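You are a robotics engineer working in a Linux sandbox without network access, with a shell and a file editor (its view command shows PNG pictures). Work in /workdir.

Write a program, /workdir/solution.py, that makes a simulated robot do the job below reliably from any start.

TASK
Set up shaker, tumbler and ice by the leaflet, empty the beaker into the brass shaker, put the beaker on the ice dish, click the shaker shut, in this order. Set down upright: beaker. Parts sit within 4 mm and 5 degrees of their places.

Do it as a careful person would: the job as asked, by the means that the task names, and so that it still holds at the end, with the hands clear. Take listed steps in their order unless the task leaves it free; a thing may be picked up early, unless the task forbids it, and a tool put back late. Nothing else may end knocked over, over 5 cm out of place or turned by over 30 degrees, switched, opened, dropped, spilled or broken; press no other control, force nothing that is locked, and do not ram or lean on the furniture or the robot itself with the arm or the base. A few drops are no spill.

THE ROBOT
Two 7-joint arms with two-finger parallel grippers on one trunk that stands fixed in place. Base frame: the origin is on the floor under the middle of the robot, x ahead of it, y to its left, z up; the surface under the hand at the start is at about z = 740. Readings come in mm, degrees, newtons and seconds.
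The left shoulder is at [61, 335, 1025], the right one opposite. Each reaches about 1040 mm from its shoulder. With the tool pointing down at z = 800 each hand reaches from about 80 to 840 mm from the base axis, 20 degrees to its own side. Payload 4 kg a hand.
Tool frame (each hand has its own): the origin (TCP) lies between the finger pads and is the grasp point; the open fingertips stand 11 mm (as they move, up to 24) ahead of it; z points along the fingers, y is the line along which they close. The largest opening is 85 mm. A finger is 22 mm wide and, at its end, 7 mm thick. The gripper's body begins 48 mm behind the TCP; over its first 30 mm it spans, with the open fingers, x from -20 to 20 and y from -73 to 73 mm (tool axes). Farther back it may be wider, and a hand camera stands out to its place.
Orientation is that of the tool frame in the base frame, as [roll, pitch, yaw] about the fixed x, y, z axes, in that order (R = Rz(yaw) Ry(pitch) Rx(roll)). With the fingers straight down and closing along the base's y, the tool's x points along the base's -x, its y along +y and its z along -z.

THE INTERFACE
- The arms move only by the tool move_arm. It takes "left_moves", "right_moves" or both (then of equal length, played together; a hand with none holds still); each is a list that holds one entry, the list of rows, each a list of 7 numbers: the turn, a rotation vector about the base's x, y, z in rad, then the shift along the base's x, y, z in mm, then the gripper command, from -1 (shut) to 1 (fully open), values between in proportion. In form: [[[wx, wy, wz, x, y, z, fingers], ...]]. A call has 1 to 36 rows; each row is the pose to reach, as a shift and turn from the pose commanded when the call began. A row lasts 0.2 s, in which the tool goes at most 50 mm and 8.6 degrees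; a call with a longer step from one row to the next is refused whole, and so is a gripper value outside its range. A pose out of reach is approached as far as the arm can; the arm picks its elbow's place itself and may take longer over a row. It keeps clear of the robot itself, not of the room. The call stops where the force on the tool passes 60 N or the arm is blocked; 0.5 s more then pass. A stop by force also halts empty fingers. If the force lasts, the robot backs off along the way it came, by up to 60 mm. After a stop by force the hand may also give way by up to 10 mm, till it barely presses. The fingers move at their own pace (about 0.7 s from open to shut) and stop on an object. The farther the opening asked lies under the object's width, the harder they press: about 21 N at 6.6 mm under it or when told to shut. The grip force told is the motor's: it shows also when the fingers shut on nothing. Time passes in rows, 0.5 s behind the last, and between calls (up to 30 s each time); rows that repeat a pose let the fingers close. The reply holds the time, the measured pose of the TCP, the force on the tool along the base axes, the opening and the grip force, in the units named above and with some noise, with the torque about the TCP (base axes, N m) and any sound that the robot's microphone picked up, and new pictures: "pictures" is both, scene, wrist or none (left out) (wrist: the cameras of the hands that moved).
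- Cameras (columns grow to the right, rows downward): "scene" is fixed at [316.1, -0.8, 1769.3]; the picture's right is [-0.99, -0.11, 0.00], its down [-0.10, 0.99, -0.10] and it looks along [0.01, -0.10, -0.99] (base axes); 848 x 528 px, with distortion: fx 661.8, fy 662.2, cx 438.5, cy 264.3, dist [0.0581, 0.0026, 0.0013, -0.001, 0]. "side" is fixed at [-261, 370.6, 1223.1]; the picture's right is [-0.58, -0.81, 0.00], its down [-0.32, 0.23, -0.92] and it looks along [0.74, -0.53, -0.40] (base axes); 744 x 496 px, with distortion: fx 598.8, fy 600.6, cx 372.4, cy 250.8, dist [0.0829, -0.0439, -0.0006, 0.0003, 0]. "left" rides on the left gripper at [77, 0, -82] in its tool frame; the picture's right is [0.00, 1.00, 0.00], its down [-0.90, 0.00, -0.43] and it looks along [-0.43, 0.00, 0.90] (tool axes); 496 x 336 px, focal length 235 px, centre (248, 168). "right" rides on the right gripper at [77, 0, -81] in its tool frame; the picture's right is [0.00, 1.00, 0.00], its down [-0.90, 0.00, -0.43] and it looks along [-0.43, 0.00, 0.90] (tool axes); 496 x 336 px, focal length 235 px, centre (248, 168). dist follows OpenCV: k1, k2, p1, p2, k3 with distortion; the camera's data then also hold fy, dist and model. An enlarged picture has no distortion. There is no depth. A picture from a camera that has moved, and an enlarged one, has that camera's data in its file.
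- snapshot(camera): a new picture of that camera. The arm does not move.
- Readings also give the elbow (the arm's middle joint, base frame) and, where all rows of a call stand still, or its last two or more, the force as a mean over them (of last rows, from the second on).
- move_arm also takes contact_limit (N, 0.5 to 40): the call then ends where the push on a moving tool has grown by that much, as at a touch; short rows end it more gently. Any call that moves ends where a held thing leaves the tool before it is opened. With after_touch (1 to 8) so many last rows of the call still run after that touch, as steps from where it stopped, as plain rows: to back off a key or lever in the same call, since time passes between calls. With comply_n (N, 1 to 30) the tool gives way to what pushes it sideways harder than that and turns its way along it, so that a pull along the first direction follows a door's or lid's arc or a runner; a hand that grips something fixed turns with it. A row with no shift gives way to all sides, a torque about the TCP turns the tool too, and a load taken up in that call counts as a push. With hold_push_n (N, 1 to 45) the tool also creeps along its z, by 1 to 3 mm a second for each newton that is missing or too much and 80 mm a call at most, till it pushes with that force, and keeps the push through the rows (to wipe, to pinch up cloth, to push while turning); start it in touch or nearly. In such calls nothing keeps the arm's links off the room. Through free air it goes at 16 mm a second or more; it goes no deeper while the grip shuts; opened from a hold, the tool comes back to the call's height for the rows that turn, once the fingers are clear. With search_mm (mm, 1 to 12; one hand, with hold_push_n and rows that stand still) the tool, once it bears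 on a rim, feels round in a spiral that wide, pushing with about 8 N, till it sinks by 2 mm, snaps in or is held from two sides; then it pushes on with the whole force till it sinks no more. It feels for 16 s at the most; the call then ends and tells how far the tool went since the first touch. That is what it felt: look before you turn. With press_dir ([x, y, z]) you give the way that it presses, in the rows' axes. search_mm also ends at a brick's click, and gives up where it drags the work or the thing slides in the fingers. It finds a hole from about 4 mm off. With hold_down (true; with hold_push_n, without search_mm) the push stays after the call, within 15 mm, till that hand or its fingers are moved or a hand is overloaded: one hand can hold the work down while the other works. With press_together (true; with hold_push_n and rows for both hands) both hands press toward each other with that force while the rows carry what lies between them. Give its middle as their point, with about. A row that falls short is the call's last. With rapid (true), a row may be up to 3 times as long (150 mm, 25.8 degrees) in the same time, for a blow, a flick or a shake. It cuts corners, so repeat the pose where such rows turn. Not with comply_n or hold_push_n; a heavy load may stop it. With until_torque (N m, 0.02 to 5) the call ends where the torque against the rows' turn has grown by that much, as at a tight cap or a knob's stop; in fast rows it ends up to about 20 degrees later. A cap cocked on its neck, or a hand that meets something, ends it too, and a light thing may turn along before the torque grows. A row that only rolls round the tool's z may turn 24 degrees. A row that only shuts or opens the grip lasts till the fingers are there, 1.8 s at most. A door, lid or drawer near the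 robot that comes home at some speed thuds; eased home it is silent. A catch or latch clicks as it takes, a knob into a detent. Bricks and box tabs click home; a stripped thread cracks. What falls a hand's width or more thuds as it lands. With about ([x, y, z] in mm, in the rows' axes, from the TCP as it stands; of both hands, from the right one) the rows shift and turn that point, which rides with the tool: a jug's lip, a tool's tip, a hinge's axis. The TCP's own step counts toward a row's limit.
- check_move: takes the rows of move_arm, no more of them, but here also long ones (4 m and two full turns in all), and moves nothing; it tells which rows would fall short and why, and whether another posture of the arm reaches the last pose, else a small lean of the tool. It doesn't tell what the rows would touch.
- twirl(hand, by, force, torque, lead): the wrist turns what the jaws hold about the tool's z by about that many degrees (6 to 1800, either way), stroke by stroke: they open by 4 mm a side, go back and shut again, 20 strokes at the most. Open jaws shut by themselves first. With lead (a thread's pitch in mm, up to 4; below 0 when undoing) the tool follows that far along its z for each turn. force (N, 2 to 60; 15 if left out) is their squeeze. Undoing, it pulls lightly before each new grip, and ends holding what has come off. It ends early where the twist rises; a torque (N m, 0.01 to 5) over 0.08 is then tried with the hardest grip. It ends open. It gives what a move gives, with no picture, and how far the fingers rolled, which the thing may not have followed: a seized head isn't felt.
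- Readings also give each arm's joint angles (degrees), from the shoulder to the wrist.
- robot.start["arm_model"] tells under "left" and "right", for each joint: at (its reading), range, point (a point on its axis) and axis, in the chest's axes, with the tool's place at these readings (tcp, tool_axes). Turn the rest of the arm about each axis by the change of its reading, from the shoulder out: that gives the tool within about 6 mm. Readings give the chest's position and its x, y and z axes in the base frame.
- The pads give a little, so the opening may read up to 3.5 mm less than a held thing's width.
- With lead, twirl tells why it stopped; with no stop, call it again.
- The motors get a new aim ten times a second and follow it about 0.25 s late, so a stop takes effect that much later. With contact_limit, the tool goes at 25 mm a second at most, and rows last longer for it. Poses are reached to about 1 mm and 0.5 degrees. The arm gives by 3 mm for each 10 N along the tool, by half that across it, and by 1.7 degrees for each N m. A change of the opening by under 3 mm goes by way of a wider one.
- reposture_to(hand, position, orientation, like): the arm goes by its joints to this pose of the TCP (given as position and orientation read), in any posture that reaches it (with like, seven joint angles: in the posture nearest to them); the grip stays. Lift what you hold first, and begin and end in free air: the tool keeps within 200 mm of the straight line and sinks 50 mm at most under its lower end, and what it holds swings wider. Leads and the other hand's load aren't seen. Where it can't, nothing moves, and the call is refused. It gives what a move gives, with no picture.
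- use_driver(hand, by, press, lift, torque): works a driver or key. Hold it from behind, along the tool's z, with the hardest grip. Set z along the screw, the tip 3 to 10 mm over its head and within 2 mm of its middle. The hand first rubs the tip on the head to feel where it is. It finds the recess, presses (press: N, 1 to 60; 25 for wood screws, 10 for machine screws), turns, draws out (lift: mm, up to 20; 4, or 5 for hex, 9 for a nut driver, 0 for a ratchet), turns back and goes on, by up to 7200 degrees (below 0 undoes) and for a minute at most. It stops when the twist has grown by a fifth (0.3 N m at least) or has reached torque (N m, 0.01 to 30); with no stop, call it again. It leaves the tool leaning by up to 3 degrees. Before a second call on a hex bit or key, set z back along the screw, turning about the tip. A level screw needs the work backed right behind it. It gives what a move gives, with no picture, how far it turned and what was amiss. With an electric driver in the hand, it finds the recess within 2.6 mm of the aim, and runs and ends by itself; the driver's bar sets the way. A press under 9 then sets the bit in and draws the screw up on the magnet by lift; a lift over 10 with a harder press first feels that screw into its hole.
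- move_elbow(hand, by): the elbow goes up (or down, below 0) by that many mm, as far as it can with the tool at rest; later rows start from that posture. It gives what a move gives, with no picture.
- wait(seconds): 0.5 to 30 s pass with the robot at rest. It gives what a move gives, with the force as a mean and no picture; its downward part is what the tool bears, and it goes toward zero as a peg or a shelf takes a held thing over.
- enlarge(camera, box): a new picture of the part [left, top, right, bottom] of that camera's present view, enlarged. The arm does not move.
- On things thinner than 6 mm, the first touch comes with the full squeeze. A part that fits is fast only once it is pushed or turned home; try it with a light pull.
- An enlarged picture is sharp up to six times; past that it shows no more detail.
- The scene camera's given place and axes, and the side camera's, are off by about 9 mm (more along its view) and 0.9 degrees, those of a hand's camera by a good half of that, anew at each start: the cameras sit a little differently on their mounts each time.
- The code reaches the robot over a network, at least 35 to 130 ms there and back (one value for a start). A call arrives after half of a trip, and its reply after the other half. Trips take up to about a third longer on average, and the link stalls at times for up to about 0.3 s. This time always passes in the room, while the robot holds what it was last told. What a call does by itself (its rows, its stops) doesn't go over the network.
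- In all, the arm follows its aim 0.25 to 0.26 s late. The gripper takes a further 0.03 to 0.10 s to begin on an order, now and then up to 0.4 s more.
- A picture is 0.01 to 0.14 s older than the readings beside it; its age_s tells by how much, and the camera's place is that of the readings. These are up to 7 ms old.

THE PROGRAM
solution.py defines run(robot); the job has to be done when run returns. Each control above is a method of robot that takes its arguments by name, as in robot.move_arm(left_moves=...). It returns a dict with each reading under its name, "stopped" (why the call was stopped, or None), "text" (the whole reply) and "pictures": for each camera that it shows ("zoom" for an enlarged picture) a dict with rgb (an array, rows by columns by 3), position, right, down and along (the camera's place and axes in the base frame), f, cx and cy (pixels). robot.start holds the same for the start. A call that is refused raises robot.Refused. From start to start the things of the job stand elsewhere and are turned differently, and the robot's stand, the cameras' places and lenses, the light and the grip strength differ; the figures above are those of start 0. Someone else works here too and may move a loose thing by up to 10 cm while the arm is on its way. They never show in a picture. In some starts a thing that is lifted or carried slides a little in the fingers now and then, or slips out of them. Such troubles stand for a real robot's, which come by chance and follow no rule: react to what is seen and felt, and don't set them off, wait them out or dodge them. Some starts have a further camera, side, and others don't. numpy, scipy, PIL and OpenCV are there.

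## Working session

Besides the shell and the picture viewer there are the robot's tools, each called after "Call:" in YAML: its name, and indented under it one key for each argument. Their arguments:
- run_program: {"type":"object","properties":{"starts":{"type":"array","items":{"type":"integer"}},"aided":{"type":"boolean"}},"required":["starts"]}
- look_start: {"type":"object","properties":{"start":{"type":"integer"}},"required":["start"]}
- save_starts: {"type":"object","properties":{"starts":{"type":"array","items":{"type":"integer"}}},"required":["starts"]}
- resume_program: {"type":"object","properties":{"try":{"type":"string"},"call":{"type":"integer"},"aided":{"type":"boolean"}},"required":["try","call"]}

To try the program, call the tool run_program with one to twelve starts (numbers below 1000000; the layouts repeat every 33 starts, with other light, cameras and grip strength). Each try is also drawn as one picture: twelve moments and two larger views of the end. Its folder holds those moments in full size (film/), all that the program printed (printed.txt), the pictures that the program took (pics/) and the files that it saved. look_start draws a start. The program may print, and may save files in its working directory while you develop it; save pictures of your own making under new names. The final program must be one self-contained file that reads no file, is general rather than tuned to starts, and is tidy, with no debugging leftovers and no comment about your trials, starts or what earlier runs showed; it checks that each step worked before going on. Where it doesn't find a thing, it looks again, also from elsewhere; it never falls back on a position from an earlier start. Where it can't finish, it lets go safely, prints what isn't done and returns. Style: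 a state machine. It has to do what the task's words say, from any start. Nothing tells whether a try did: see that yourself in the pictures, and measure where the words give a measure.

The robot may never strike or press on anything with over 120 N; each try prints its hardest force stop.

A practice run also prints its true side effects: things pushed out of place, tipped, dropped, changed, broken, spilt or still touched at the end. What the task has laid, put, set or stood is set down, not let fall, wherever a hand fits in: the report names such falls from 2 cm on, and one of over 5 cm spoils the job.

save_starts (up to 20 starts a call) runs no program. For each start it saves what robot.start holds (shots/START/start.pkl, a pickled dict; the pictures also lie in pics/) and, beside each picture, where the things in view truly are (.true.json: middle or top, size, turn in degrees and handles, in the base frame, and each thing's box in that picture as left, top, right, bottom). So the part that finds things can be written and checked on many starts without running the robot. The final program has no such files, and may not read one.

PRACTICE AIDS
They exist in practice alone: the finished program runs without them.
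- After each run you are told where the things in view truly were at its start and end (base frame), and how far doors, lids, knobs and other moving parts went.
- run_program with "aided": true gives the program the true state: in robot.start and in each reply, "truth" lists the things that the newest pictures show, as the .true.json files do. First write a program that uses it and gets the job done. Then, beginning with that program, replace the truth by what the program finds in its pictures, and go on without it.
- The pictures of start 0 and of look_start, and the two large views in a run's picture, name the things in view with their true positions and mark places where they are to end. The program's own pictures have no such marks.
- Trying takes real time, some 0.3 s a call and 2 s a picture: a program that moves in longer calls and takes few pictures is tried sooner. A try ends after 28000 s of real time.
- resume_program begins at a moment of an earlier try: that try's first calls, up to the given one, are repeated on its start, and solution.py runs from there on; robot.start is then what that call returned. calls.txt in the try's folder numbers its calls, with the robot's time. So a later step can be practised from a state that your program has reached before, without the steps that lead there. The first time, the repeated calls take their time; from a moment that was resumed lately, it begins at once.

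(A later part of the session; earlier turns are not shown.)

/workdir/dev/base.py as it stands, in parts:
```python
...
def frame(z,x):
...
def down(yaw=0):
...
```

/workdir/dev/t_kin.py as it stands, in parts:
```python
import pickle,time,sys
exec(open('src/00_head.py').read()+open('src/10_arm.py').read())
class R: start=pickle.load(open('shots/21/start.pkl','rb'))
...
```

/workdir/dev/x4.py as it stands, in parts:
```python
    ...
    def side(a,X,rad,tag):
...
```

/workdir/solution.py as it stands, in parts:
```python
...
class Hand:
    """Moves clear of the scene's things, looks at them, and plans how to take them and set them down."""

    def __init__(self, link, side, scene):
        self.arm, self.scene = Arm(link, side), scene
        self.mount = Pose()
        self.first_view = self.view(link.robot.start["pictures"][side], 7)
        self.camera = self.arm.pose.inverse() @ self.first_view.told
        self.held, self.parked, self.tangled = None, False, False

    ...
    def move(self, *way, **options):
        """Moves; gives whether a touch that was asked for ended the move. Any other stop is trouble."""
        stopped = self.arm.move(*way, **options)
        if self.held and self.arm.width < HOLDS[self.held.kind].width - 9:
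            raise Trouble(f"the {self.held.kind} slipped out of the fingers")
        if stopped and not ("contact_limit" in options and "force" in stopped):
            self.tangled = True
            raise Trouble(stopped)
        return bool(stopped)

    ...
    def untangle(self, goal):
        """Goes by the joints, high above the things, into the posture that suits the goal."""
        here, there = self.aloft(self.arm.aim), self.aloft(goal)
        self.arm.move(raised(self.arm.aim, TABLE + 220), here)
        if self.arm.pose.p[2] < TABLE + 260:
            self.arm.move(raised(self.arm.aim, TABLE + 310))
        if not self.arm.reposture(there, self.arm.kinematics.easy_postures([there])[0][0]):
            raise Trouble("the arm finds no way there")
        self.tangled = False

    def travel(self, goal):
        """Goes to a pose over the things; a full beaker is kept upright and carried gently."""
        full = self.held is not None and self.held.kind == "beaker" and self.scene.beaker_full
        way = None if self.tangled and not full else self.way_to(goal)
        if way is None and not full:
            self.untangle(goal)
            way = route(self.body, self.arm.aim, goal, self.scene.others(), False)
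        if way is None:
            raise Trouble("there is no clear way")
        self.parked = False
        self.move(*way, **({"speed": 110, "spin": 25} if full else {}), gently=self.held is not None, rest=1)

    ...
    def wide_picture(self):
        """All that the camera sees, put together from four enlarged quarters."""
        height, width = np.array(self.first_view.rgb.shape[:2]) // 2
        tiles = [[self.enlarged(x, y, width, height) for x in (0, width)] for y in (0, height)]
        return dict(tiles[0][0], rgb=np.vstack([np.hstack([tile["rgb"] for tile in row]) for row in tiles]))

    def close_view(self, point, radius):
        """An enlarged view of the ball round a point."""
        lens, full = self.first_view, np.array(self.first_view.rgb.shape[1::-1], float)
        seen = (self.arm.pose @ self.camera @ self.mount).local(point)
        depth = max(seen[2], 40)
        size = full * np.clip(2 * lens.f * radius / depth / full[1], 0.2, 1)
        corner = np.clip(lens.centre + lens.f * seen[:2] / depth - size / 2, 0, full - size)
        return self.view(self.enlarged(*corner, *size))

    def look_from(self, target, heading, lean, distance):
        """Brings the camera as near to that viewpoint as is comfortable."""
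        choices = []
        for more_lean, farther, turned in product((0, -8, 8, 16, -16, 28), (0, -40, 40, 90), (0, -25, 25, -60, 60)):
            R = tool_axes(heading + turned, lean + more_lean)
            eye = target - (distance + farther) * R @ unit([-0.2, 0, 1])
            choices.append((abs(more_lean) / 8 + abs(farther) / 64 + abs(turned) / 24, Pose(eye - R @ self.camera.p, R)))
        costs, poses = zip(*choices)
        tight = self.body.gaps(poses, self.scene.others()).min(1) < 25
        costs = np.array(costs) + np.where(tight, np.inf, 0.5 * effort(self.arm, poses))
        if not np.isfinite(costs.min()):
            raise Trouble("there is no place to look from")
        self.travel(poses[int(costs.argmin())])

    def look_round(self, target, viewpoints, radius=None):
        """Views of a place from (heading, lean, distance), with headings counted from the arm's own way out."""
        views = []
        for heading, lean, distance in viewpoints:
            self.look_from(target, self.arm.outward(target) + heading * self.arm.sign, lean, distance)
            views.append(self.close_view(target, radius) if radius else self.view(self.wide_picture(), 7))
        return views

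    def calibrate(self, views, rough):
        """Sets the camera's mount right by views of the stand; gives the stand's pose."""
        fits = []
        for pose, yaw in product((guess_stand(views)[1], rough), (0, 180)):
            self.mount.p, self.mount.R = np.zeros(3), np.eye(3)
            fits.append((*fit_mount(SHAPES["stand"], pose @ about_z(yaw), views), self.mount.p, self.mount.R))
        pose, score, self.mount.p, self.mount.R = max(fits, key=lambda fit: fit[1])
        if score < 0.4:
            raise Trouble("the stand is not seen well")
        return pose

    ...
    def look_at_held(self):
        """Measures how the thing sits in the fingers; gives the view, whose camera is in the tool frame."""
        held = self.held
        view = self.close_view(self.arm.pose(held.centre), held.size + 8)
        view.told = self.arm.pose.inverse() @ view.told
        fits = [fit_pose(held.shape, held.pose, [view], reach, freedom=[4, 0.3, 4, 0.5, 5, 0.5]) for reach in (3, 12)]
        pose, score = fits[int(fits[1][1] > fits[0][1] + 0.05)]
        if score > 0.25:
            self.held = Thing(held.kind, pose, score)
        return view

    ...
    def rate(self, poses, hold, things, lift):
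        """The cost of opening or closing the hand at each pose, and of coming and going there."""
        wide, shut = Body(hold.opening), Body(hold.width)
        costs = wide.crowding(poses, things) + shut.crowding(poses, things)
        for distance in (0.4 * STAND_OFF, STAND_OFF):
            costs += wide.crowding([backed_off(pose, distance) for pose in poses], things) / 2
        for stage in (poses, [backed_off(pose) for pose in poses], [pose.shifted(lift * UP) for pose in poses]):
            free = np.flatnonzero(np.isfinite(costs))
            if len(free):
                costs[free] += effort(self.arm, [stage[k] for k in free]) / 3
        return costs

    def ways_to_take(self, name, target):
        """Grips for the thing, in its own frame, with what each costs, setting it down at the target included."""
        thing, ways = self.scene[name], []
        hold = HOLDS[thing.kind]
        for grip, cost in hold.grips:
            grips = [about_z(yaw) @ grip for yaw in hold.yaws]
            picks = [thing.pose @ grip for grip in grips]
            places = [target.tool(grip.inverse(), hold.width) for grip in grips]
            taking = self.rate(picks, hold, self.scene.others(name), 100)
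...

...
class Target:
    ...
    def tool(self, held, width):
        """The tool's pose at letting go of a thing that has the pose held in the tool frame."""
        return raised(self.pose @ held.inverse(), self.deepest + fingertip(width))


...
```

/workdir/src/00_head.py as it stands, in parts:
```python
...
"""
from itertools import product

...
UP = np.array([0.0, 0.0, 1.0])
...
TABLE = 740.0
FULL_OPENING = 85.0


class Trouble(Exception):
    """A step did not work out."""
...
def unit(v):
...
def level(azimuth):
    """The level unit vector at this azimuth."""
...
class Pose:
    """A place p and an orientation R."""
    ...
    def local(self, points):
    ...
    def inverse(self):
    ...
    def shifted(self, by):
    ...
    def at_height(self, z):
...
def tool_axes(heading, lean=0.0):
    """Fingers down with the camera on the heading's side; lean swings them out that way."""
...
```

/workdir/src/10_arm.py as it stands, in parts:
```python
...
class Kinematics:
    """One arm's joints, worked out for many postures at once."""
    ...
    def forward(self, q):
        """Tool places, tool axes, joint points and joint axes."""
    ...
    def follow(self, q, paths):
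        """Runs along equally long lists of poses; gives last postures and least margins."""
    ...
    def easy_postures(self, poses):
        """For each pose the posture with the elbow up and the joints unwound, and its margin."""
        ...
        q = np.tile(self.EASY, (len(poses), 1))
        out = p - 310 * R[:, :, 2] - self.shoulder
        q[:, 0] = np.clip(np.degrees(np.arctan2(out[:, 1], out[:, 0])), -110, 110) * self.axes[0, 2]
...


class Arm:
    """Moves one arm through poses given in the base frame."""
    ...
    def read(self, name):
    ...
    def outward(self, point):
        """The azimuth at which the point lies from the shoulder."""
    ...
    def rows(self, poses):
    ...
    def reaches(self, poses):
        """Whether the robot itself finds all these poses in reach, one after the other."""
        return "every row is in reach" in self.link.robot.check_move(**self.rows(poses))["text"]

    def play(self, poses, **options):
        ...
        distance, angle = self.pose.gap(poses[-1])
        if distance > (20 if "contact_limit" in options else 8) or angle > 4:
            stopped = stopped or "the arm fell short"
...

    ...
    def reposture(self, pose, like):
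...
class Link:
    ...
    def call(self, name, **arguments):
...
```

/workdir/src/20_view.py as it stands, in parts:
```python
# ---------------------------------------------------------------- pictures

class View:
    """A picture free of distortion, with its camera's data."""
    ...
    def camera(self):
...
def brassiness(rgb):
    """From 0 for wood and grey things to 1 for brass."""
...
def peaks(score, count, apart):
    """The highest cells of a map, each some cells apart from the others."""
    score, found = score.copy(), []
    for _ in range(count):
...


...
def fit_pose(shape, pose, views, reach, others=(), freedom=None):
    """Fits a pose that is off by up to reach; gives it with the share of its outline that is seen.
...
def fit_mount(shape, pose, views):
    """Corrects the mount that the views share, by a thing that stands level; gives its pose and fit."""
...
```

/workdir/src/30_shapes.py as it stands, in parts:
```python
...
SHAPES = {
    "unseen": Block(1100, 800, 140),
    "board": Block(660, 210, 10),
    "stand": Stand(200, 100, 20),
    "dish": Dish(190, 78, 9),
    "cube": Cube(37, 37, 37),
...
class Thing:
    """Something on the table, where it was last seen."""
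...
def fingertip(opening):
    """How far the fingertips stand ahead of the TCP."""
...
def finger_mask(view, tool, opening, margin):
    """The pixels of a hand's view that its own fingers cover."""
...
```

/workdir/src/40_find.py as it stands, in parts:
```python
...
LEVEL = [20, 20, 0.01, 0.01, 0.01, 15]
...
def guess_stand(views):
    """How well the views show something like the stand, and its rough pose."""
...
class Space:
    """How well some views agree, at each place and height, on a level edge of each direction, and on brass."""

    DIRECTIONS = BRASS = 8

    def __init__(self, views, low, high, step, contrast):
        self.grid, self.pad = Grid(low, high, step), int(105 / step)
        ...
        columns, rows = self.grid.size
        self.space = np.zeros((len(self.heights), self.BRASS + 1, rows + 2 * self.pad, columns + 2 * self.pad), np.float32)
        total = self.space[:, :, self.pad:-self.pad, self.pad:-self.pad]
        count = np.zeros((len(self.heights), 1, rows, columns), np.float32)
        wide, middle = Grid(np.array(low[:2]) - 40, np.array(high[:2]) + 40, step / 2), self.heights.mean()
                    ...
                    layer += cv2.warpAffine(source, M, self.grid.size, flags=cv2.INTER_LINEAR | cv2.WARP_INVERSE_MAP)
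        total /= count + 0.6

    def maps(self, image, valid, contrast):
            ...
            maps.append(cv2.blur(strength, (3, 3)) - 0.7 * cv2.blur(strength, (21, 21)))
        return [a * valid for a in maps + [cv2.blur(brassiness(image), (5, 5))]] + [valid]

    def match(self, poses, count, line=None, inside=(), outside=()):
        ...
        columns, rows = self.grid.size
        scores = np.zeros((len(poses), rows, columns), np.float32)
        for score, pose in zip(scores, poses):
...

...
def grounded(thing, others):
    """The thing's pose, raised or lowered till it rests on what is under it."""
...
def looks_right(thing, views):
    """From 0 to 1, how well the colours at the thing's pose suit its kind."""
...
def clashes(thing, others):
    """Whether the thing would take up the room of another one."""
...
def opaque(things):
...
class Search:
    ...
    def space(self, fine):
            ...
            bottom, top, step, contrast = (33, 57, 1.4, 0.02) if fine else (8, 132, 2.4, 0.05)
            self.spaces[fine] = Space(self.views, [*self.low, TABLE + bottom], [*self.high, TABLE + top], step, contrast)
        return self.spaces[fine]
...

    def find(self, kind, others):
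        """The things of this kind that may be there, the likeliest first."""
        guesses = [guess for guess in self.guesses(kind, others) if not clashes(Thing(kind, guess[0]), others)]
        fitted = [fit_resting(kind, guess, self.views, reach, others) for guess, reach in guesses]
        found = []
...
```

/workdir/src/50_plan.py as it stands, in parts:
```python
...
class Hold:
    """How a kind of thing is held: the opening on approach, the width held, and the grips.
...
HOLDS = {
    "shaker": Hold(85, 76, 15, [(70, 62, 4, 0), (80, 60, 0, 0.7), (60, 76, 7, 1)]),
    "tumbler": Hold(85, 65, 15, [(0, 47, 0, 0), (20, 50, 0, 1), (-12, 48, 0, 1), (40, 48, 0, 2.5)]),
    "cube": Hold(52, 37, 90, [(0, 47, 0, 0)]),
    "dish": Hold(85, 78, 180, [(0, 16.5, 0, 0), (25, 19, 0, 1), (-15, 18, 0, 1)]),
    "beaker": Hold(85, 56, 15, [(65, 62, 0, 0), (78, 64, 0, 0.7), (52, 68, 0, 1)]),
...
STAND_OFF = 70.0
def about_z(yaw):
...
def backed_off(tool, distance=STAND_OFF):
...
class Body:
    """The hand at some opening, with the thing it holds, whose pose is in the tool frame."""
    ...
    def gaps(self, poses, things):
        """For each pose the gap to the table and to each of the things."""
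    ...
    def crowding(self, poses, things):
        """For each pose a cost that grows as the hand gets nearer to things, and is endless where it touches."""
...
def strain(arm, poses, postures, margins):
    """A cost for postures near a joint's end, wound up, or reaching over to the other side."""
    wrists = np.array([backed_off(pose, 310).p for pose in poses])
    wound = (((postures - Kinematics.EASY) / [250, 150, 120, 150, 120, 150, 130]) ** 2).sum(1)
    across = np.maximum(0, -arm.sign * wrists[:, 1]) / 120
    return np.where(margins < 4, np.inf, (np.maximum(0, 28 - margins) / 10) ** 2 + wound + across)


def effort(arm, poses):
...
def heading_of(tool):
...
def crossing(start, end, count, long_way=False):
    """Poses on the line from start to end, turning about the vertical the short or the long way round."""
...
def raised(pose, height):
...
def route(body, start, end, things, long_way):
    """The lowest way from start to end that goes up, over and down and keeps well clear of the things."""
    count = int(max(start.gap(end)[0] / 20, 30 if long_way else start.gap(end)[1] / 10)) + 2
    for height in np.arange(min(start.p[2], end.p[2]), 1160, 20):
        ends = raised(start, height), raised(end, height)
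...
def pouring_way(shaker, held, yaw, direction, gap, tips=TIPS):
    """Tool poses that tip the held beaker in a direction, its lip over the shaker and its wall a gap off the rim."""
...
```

```bash
cd /workdir && cp -r src src_v1 && python3 - <<'EOF'
import re
def sub(path,old,new,count=1):
    s=open(path).read(); assert s.count(old)>=1,(path,old); open(path,'w').write(s.replace(old,new,count))
# arm
sub('src/10_arm.py','''self.link.robot.check_move(**self.rows(poses))["text"]''','''self.link.call("check_move", **self.rows(poses))["text"]''')
# find: smaller memory
sub('src/40_find.py','''    DIRECTIONS = BRASS = 8
''','''    DIRECTIONS = BRASS = 8
    FULL = 300
''')
sub('src/40_find.py','columns + 2 * self.pad), np.float32)','columns + 2 * self.pad), np.int16)')
sub('src/40_find.py','count = np.zeros((len(self.heights), 1, rows, columns), np.float32)','count = np.zeros((len(self.heights), 1, rows, columns), np.int16)')
sub('src/40_find.py','''        total /= count + 0.6
''','''        for layer, seen in zip(total, count):
            layer[:] = layer / (seen / np.float32(self.FULL) + 0.6)
''')
sub('src/40_find.py','''        return [a * valid for a in maps + [cv2.blur(brassiness(image), (5, 5))]] + [valid]''','''        return [(a * valid * self.FULL).astype(np.int16) for a in maps + [cv2.blur(brassiness(image), (5, 5)), 1]]''')
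sub('src/40_find.py','''scores = np.zeros((len(poses), rows, columns), np.float32)''','''scores = np.zeros((len(poses), rows, columns), np.int16)''')
sub('src/40_find.py','''            self.spaces[fine] = Space(self.views, [*self.low, TABLE + bottom], [*self.high, TABLE + top], step, contrast)''','''            self.spaces = {fine: Space(self.views, [*self.low, TABLE + bottom], [*self.high, TABLE + top], step, contrast)}''')
sub('src/20_view.py','score, found = score.copy(), []','score, found = score.astype(np.float32), []')
sub('src/40_find.py','''    def find(self, kind, others):
        """The things of this kind that may be there, the likeliest first."""
        guesses = [guess for guess in self.guesses(kind, others) if not clashes(Thing(kind, guess[0]), others)]
''','''    def find(self, kind, others, hints=()):
        """The things of this kind that may be there, the likeliest first; hints are poses worth a try."""
        guesses = self.guesses(kind, others) + [(grounded(Thing(kind, pose), others), 11) for pose in hints]
        guesses = [guess for guess in guesses if not clashes(Thing(kind, guess[0]), others)]
''')
# plan
sub('src/50_plan.py','''    """A cost for postures near a joint's end, wound up, or reaching over to the other side."""
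    wrists = np.array([backed_off(pose, 310).p for pose in poses])
    wound = (((postures - Kinematics.EASY) / [250, 150, 120, 150, 120, 150, 130]) ** 2).sum(1)
    across = np.maximum(0, -arm.sign * wrists[:, 1]) / 120
    return np.where(margins < 4, np.inf, (np.maximum(0, 28 - margins) / 10) ** 2 + wound + across)
''','''    """A cost for postures near a joint's end, wound up, drawn in, or reaching over to the other side."""
    wrists = np.array([backed_off(pose, WRIST).p for pose in poses])
    wound = (((postures - Kinematics.EASY) / [250, 150, 120, 150, 120, 150, 130]) ** 2).sum(1)
    drawn_in = np.clip((8 - postures[:, 1]) / 10, 0, 1)
    across = np.maximum(0, -arm.sign * wrists[:, 1]) / 120
    at_trunk = (wrists[:, 0] < 200) & (np.abs(wrists[:, 1]) < 260)
    return np.where((margins < 4) | at_trunk, np.inf, (np.maximum(0, 28 - margins) / 10) ** 2 + wound + drawn_in + across)
''')
sub('src/00_head.py','FULL_OPENING = 85.0\n','FULL_OPENING = 85.0\nWRIST = 310.0\n')
sub('src/10_arm.py','out = p - 310 * R','out = p - WRIST * R')
sub('src/50_plan.py','for height in np.arange(min(start.p[2], end.p[2]), 1160, 20):','for height in np.arange(end.p[2], max(end.p[2] + 1, 1160), 20):')
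sub('src/50_plan.py','''    "tumbler": Hold(85, 65, 15, [(0, 47, 0, 0), (20, 50, 0, 1), (-12, 48, 0, 1), (40, 48, 0, 2.5)]),''','''    "tumbler": Hold(85, 65, 15, [(0, 47, 0, 0), (20, 50, 0, 1), (-12, 48, 0, 1), (40, 48, 0, 2.5), (68, 48, 0, 4)]),''')
EOF
cat > src/60_hand.py <<'EOF'
# ---------------------------------------------------------------- a hand with its camera

class Hand:
    """Moves clear of the scene's things, looks at them, and plans how to take them and set them down."""

    def __init__(self, link, side, scene):
        self.arm, self.scene = Arm(link, side), scene
        self.mount = Pose()
        self.first_view = self.view(link.robot.start["pictures"][side], 7)
        self.camera = self.arm.pose.inverse() @ self.first_view.told
        self.held, self.parked, self.tangled = None, False, False

    # moving

    @property
    def body(self):
        return Body(HOLDS[self.held.kind].width if self.held else self.arm.opening, self.held)

    @property
    def holds(self):
        return self.held is not None and self.arm.width > HOLDS[self.held.kind].width - 9

    def move(self, *way, **options):
        """Moves; gives whether a touch that was asked for ended the move. Any other stop is trouble."""
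        stopped = self.arm.move(*way, **options)
        if self.held and not self.holds:
            raise Trouble(f"the {self.held.kind} slipped out of the fingers")
        if stopped and not ("contact_limit" in options and "force" in stopped):
            self.tangled = True
            raise Trouble(stopped)
        return bool(stopped)

    def way_to(self, goal, slack=np.inf):
        """A clear way that the arm can follow, to end within slack of its easiest posture; or None."""
        kinematics, fits = self.arm.kinematics, []
        easy = kinematics.easy_postures([goal])[0][0]
        for long_way in (False, True):
            way = route(self.body, self.arm.aim, goal, self.scene.others(), long_way)
            if way:
                (posture,), (margin,) = kinematics.follow(self.arm.joints, [way])
                off = np.abs(posture - easy)
                off[[0, 2]] *= min(1, abs(posture[1]) / 20)
                if margin > 2 and off.max() < slack:
                    fits.append((off.max() + 60 * long_way, way))
        return next((way for _, way in sorted(fits, key=lambda fit: fit[0]) if self.arm.reaches(way)), None)

    def aloft(self, azimuth, heading):
        """A pose with the fingers down, high above the things and at an easy distance from the shoulder."""
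        azimuth = self.arm.sign * np.clip(self.arm.sign * azimuth, -45, 70)
        return Pose(self.arm.kinematics.shoulder + 420 * level(azimuth), tool_axes(heading)).at_height(TABLE + 305)

    def untangle(self, goal):
        """Goes by the joints, high above the things, into the posture that suits the goal."""
        arm, kinematics = self.arm, self.arm.kinematics
        here, there = (self.aloft(arm.outward(backed_off(pose, WRIST).p), heading_of(pose)) for pose in (arm.aim, goal))
        arm.move(raised(arm.aim, TABLE + 230), here)
        if arm.pose.p[2] < TABLE + 270:
            arm.move(raised(arm.aim, TABLE + 305))
        if arm.pose.p[2] < TABLE + 240:
            raise Trouble("the arm cannot rise")
        like = kinematics.follow(kinematics.easy_postures([goal])[0], [[there]])[0]
        place, axes = kinematics.forward(like)[:2]
        if not arm.reposture(Pose(place[0], axes[0]), like[0]):
            for pose in (here, there):
                arm.reposture(pose, kinematics.easy_postures([pose])[0][0])
        self.tangled = False

    def travel(self, goal):
        """Goes to a pose over the things; the beaker is kept upright, and carried gently while it is full."""
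        beaker = self.held is not None and self.held.kind == "beaker"
        full = beaker and self.scene.beaker_full
        way = self.way_to(goal) if beaker else None if self.tangled else self.way_to(goal, 75)
        self.parked = False
        if way is None and not full:
            self.untangle(goal)
            way = self.way_to(goal)
        if way is None:
            raise Trouble("there is no clear way")
        self.move(*way, **({"speed": 110, "spin": 25} if full else {}), gently=self.held is not None, rest=1)

    def park(self):
        if not self.parked:
            self.travel(self.aloft(42 * self.arm.sign, 42 * self.arm.sign))
            self.parked = True

    # looking

    def view(self, picture, margin=2.5):
        view = View(picture, self.mount)
        view.hidden = finger_mask(view, self.arm.pose, self.arm.width, margin)
        return view

    def enlarged(self, left, top, width, height):
        box = [int(left), int(top), int(left + width), int(top + height)]
        return self.arm.link.call("enlarge", camera=self.arm.side, box=box)["pictures"]["zoom"]

    def wide_picture(self):
        """All that the camera sees, put together from four enlarged quarters."""
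        height, width = np.array(self.first_view.rgb.shape[:2]) // 2
        tiles = [[self.enlarged(x, y, width, height) for x in (0, width)] for y in (0, height)]
        return dict(tiles[0][0], rgb=np.vstack([np.hstack([tile["rgb"] for tile in row]) for row in tiles]))

    def close_view(self, point, radius):
        """An enlarged view of the ball round a point."""
        lens, full = self.first_view, np.array(self.first_view.rgb.shape[1::-1], float)
        seen = (self.arm.pose @ self.camera @ self.mount).local(point)
        depth = max(seen[2], 40)
        size = full * np.clip(2 * lens.f * radius / depth / full[1], 0.2, 1)
        corner = np.clip(lens.centre + lens.f * seen[:2] / depth - size / 2, 0, full - size)
        return self.view(self.enlarged(*corner, *size))

    def look_from(self, target, heading, lean, distance):
        """Brings the camera as near to that viewpoint as is comfortable."""
        choices = []
        for more_lean, farther, turned in product((0, -8, 8, 16, -16, 28), (0, -40, 40, 90), (0, -25, 25, -60, 60)):
            R = tool_axes(heading + turned, lean + more_lean)
            eye = target - (distance + farther) * R @ unit([-0.2, 0, 1])
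            choices.append((abs(more_lean) / 8 + abs(farther) / 64 + abs(turned) / 24, Pose(eye - R @ self.camera.p, R)))
        costs, poses = zip(*choices)
        tight = self.body.gaps(poses, self.scene.others()).min(1) < 25
        costs = np.array(costs) + np.where(tight, np.inf, 0.5 * effort(self.arm, poses))
        if not np.isfinite(costs.min()):
            raise Trouble("there is no place to look from")
        self.travel(poses[int(costs.argmin())])

    def look_round(self, target, viewpoints, radius=None):
        """Views of a place from (heading, lean, distance), with headings counted from the arm's own way out.

        A viewpoint that cannot be reached is left out, as long as there is another one.
        """
        views = []
        for k, (heading, lean, distance) in enumerate(viewpoints):
            try:
                self.look_from(target, self.arm.outward(target) + heading * self.arm.sign, lean, distance)
            except Trouble:
                if not views and k == len(viewpoints) - 1:
                    raise
            else:
                views.append(self.close_view(target, radius) if radius else self.view(self.wide_picture(), 7))
        return views

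    def calibrate(self, views, rough):
        """Sets the camera's mount right by views of the stand; gives the stand's pose."""
        fits = []
        for pose, yaw in product((guess_stand(views)[1], rough), (0, 180)):
            self.mount.p, self.mount.R = np.zeros(3), np.eye(3)
            fits.append((*fit_mount(SHAPES["stand"], pose @ about_z(yaw), views), self.mount.p, self.mount.R))
        pose, score, self.mount.p, self.mount.R = max(fits, key=lambda fit: fit[1])
        if score < 0.4:
            raise Trouble("the stand is not seen well")
        return pose

    def recognise(self, thing, others):
        """The thing as seen from here, with a low score if it is no longer about where it was."""
        views = [self.close_view(thing.centre, min(thing.size, 100) + 14)]
        seen = Thing(thing.kind, *fit_pose(thing.shape, thing.pose, views, 5, opaque(others), LEVEL))
        seen.score *= looks_right(seen, views)
        return seen

    def look_at_held(self):
        """Measures how the thing sits in the fingers; gives the view, whose camera is in the tool frame."""
        held = self.held
        view = self.close_view(self.arm.pose(held.centre), held.size + 8)
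        view.told = self.arm.pose.inverse() @ view.told
        fits = [fit_pose(held.shape, held.pose, [view], reach, freedom=[4, 0.3, 4, 0.5, 5, 0.5]) for reach in (3, 12)]
        pose, score = fits[int(fits[1][1] > fits[0][1] + 0.05)]
        if score > 0.25:
            self.held = Thing(held.kind, pose, score)
        return view

    def look_past_held(self, base):
        """The base that the held thing is over, as this hand sees it from here."""
        views = [self.close_view(base.pose(0.8 * base.shape.height * UP), base.shape.radius + 12)]
        hiding = opaque([Thing(self.held.kind, self.arm.pose @ self.held.pose)])
        seen = Thing(base.kind, *fit_pose(base.shape, base.pose, views, 4, hiding, LEVEL[:5] + [0.01]))
        return seen if seen.score > 0.33 and seen.pose.gap(base.pose)[0] < 4 else base

    # planning

    def rate(self, poses, hold, things, lift):
        """The cost of opening or closing the hand at each pose, and of coming and going there."""
        wide, shut = Body(hold.opening), Body(hold.width)
        costs = wide.crowding(poses, things) + shut.crowding(poses, things)
        for distance in (0.4 * STAND_OFF, STAND_OFF):
            costs += wide.crowding([backed_off(pose, distance) for pose in poses], things) / 2
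        for stage in (poses, [backed_off(pose) for pose in poses], [pose.shifted(lift * UP) for pose in poses]):
            free = np.flatnonzero(np.isfinite(costs))
            if len(free):
                costs[free] += effort(self.arm, [stage[k] for k in free]) / 3
        return costs

    def ways_to_take(self, name, target):
        """Grips for the thing, in its own frame, with what each costs, setting it down at the target included."""
        thing, ways = self.scene[name], []
        hold = HOLDS[thing.kind]
        for grip, cost in hold.grips:
            grips = [about_z(yaw) @ grip for yaw in hold.yaws]
            picks = [thing.pose @ grip for grip in grips]
            places = [target.tool(grip.inverse(), hold.width) for grip in grips]
            taking = self.rate(picks, hold, self.scene.others(name), 100)
            setting = self.rate(places, hold, self.scene.others(name, *target.entered), target.lift)
            for pick, grip, first in zip(picks, grips, taking):
                turns = np.array([pick.gap(place)[1] for place in places]) / 120
                ways.append((cost + first + (setting + turns).min(), grip))
        return [way for way in ways if np.isfinite(way[0])]

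    def yaws_to_set_down(self, target):
        """How the held thing may be turned about its axis when it is set down at the target, the best first."""
        hold = HOLDS[self.held.kind]
        places = [target.tool(self.held.pose @ about_z(yaw), hold.width) for yaw in hold.yaws]
        costs = self.rate(places, hold, self.scene.others(*target.entered), target.lift)
        costs += np.array([self.arm.aim.gap(place)[1] for place in places]) / 120
        return [hold.yaws[k] for k in np.argsort(costs) if np.isfinite(costs[k])]

    def ways_to_pour(self, held, start, joints):
        """Ways to pour a beaker held like that into the shaker, as the arguments of pouring_way, the easiest first."""
        shaker, bare, choices = self.scene["shaker"], Body(HOLDS["beaker"].width), []
        own = heading_of(held.pose.inverse())
        for aside in (0, -30, 30, -55, 55, -75, 75, -90, 90):
            clear = (gap for gap in range(14, 48, 4)
                     if bare.gaps(pouring_way(shaker, held, -own, aside, gap), [shaker]).min() > 8)
            choices += [(heading - own, heading + aside, gap) for gap in islice(clear, 1) for heading in range(0, 360, 15)]
        ways = [pouring_way(shaker, held, *choice) for choice in choices]
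        costs = np.array([gap / 8 + start.gap(way[0])[1] / 90 for (_, _, gap), way in zip(choices, ways)])
        start = raised(start, ways[0][0].p[2])
        postures, margins = self.arm.kinematics.follow(joints, [crossing(start, way[0], 4) + way for way in ways])
        costs += strain(self.arm, [way[-1] for way in ways], postures, margins)
        laden, others = Body(HOLDS["beaker"].width, held), self.scene.others("shaker", "beaker")
        for k in np.flatnonzero(np.isfinite(costs)):
            gap = laden.gaps(ways[k], others).min()
            costs[k] += 20 / gap if gap > 7 else np.inf
        return [choices[k] for k in np.argsort(costs) if np.isfinite(costs[k])]

    def could_pour(self, grip):
        pick = self.scene["beaker"].pose @ grip
        joints = self.arm.kinematics.easy_postures([pick])[0][0]
        return len(self.ways_to_pour(Thing("beaker", grip.inverse()), pick, joints)) > 2


class Target:
    """Where a thing is to be set down, and how far above that its foot may meet a rim.

    A cube is let go where the fingertips get no deeper into the vessel, at the height deepest.
    """

    def __init__(self, pose, rim=5.0, deepest=-np.inf, entered=()):
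        self.pose, self.rim, self.deepest, self.entered = pose, rim, deepest, entered
        self.lift = rim + 22

    def tool(self, held, width):
        """The tool's pose at letting go of a thing that has the pose held in the tool frame."""
        return raised(self.pose @ held.inverse(), self.deepest + fingertip(width))
EOF
sed -i 's/^from itertools import product/from itertools import islice, product/' src/00_head.py
```

```text
(no output)
```

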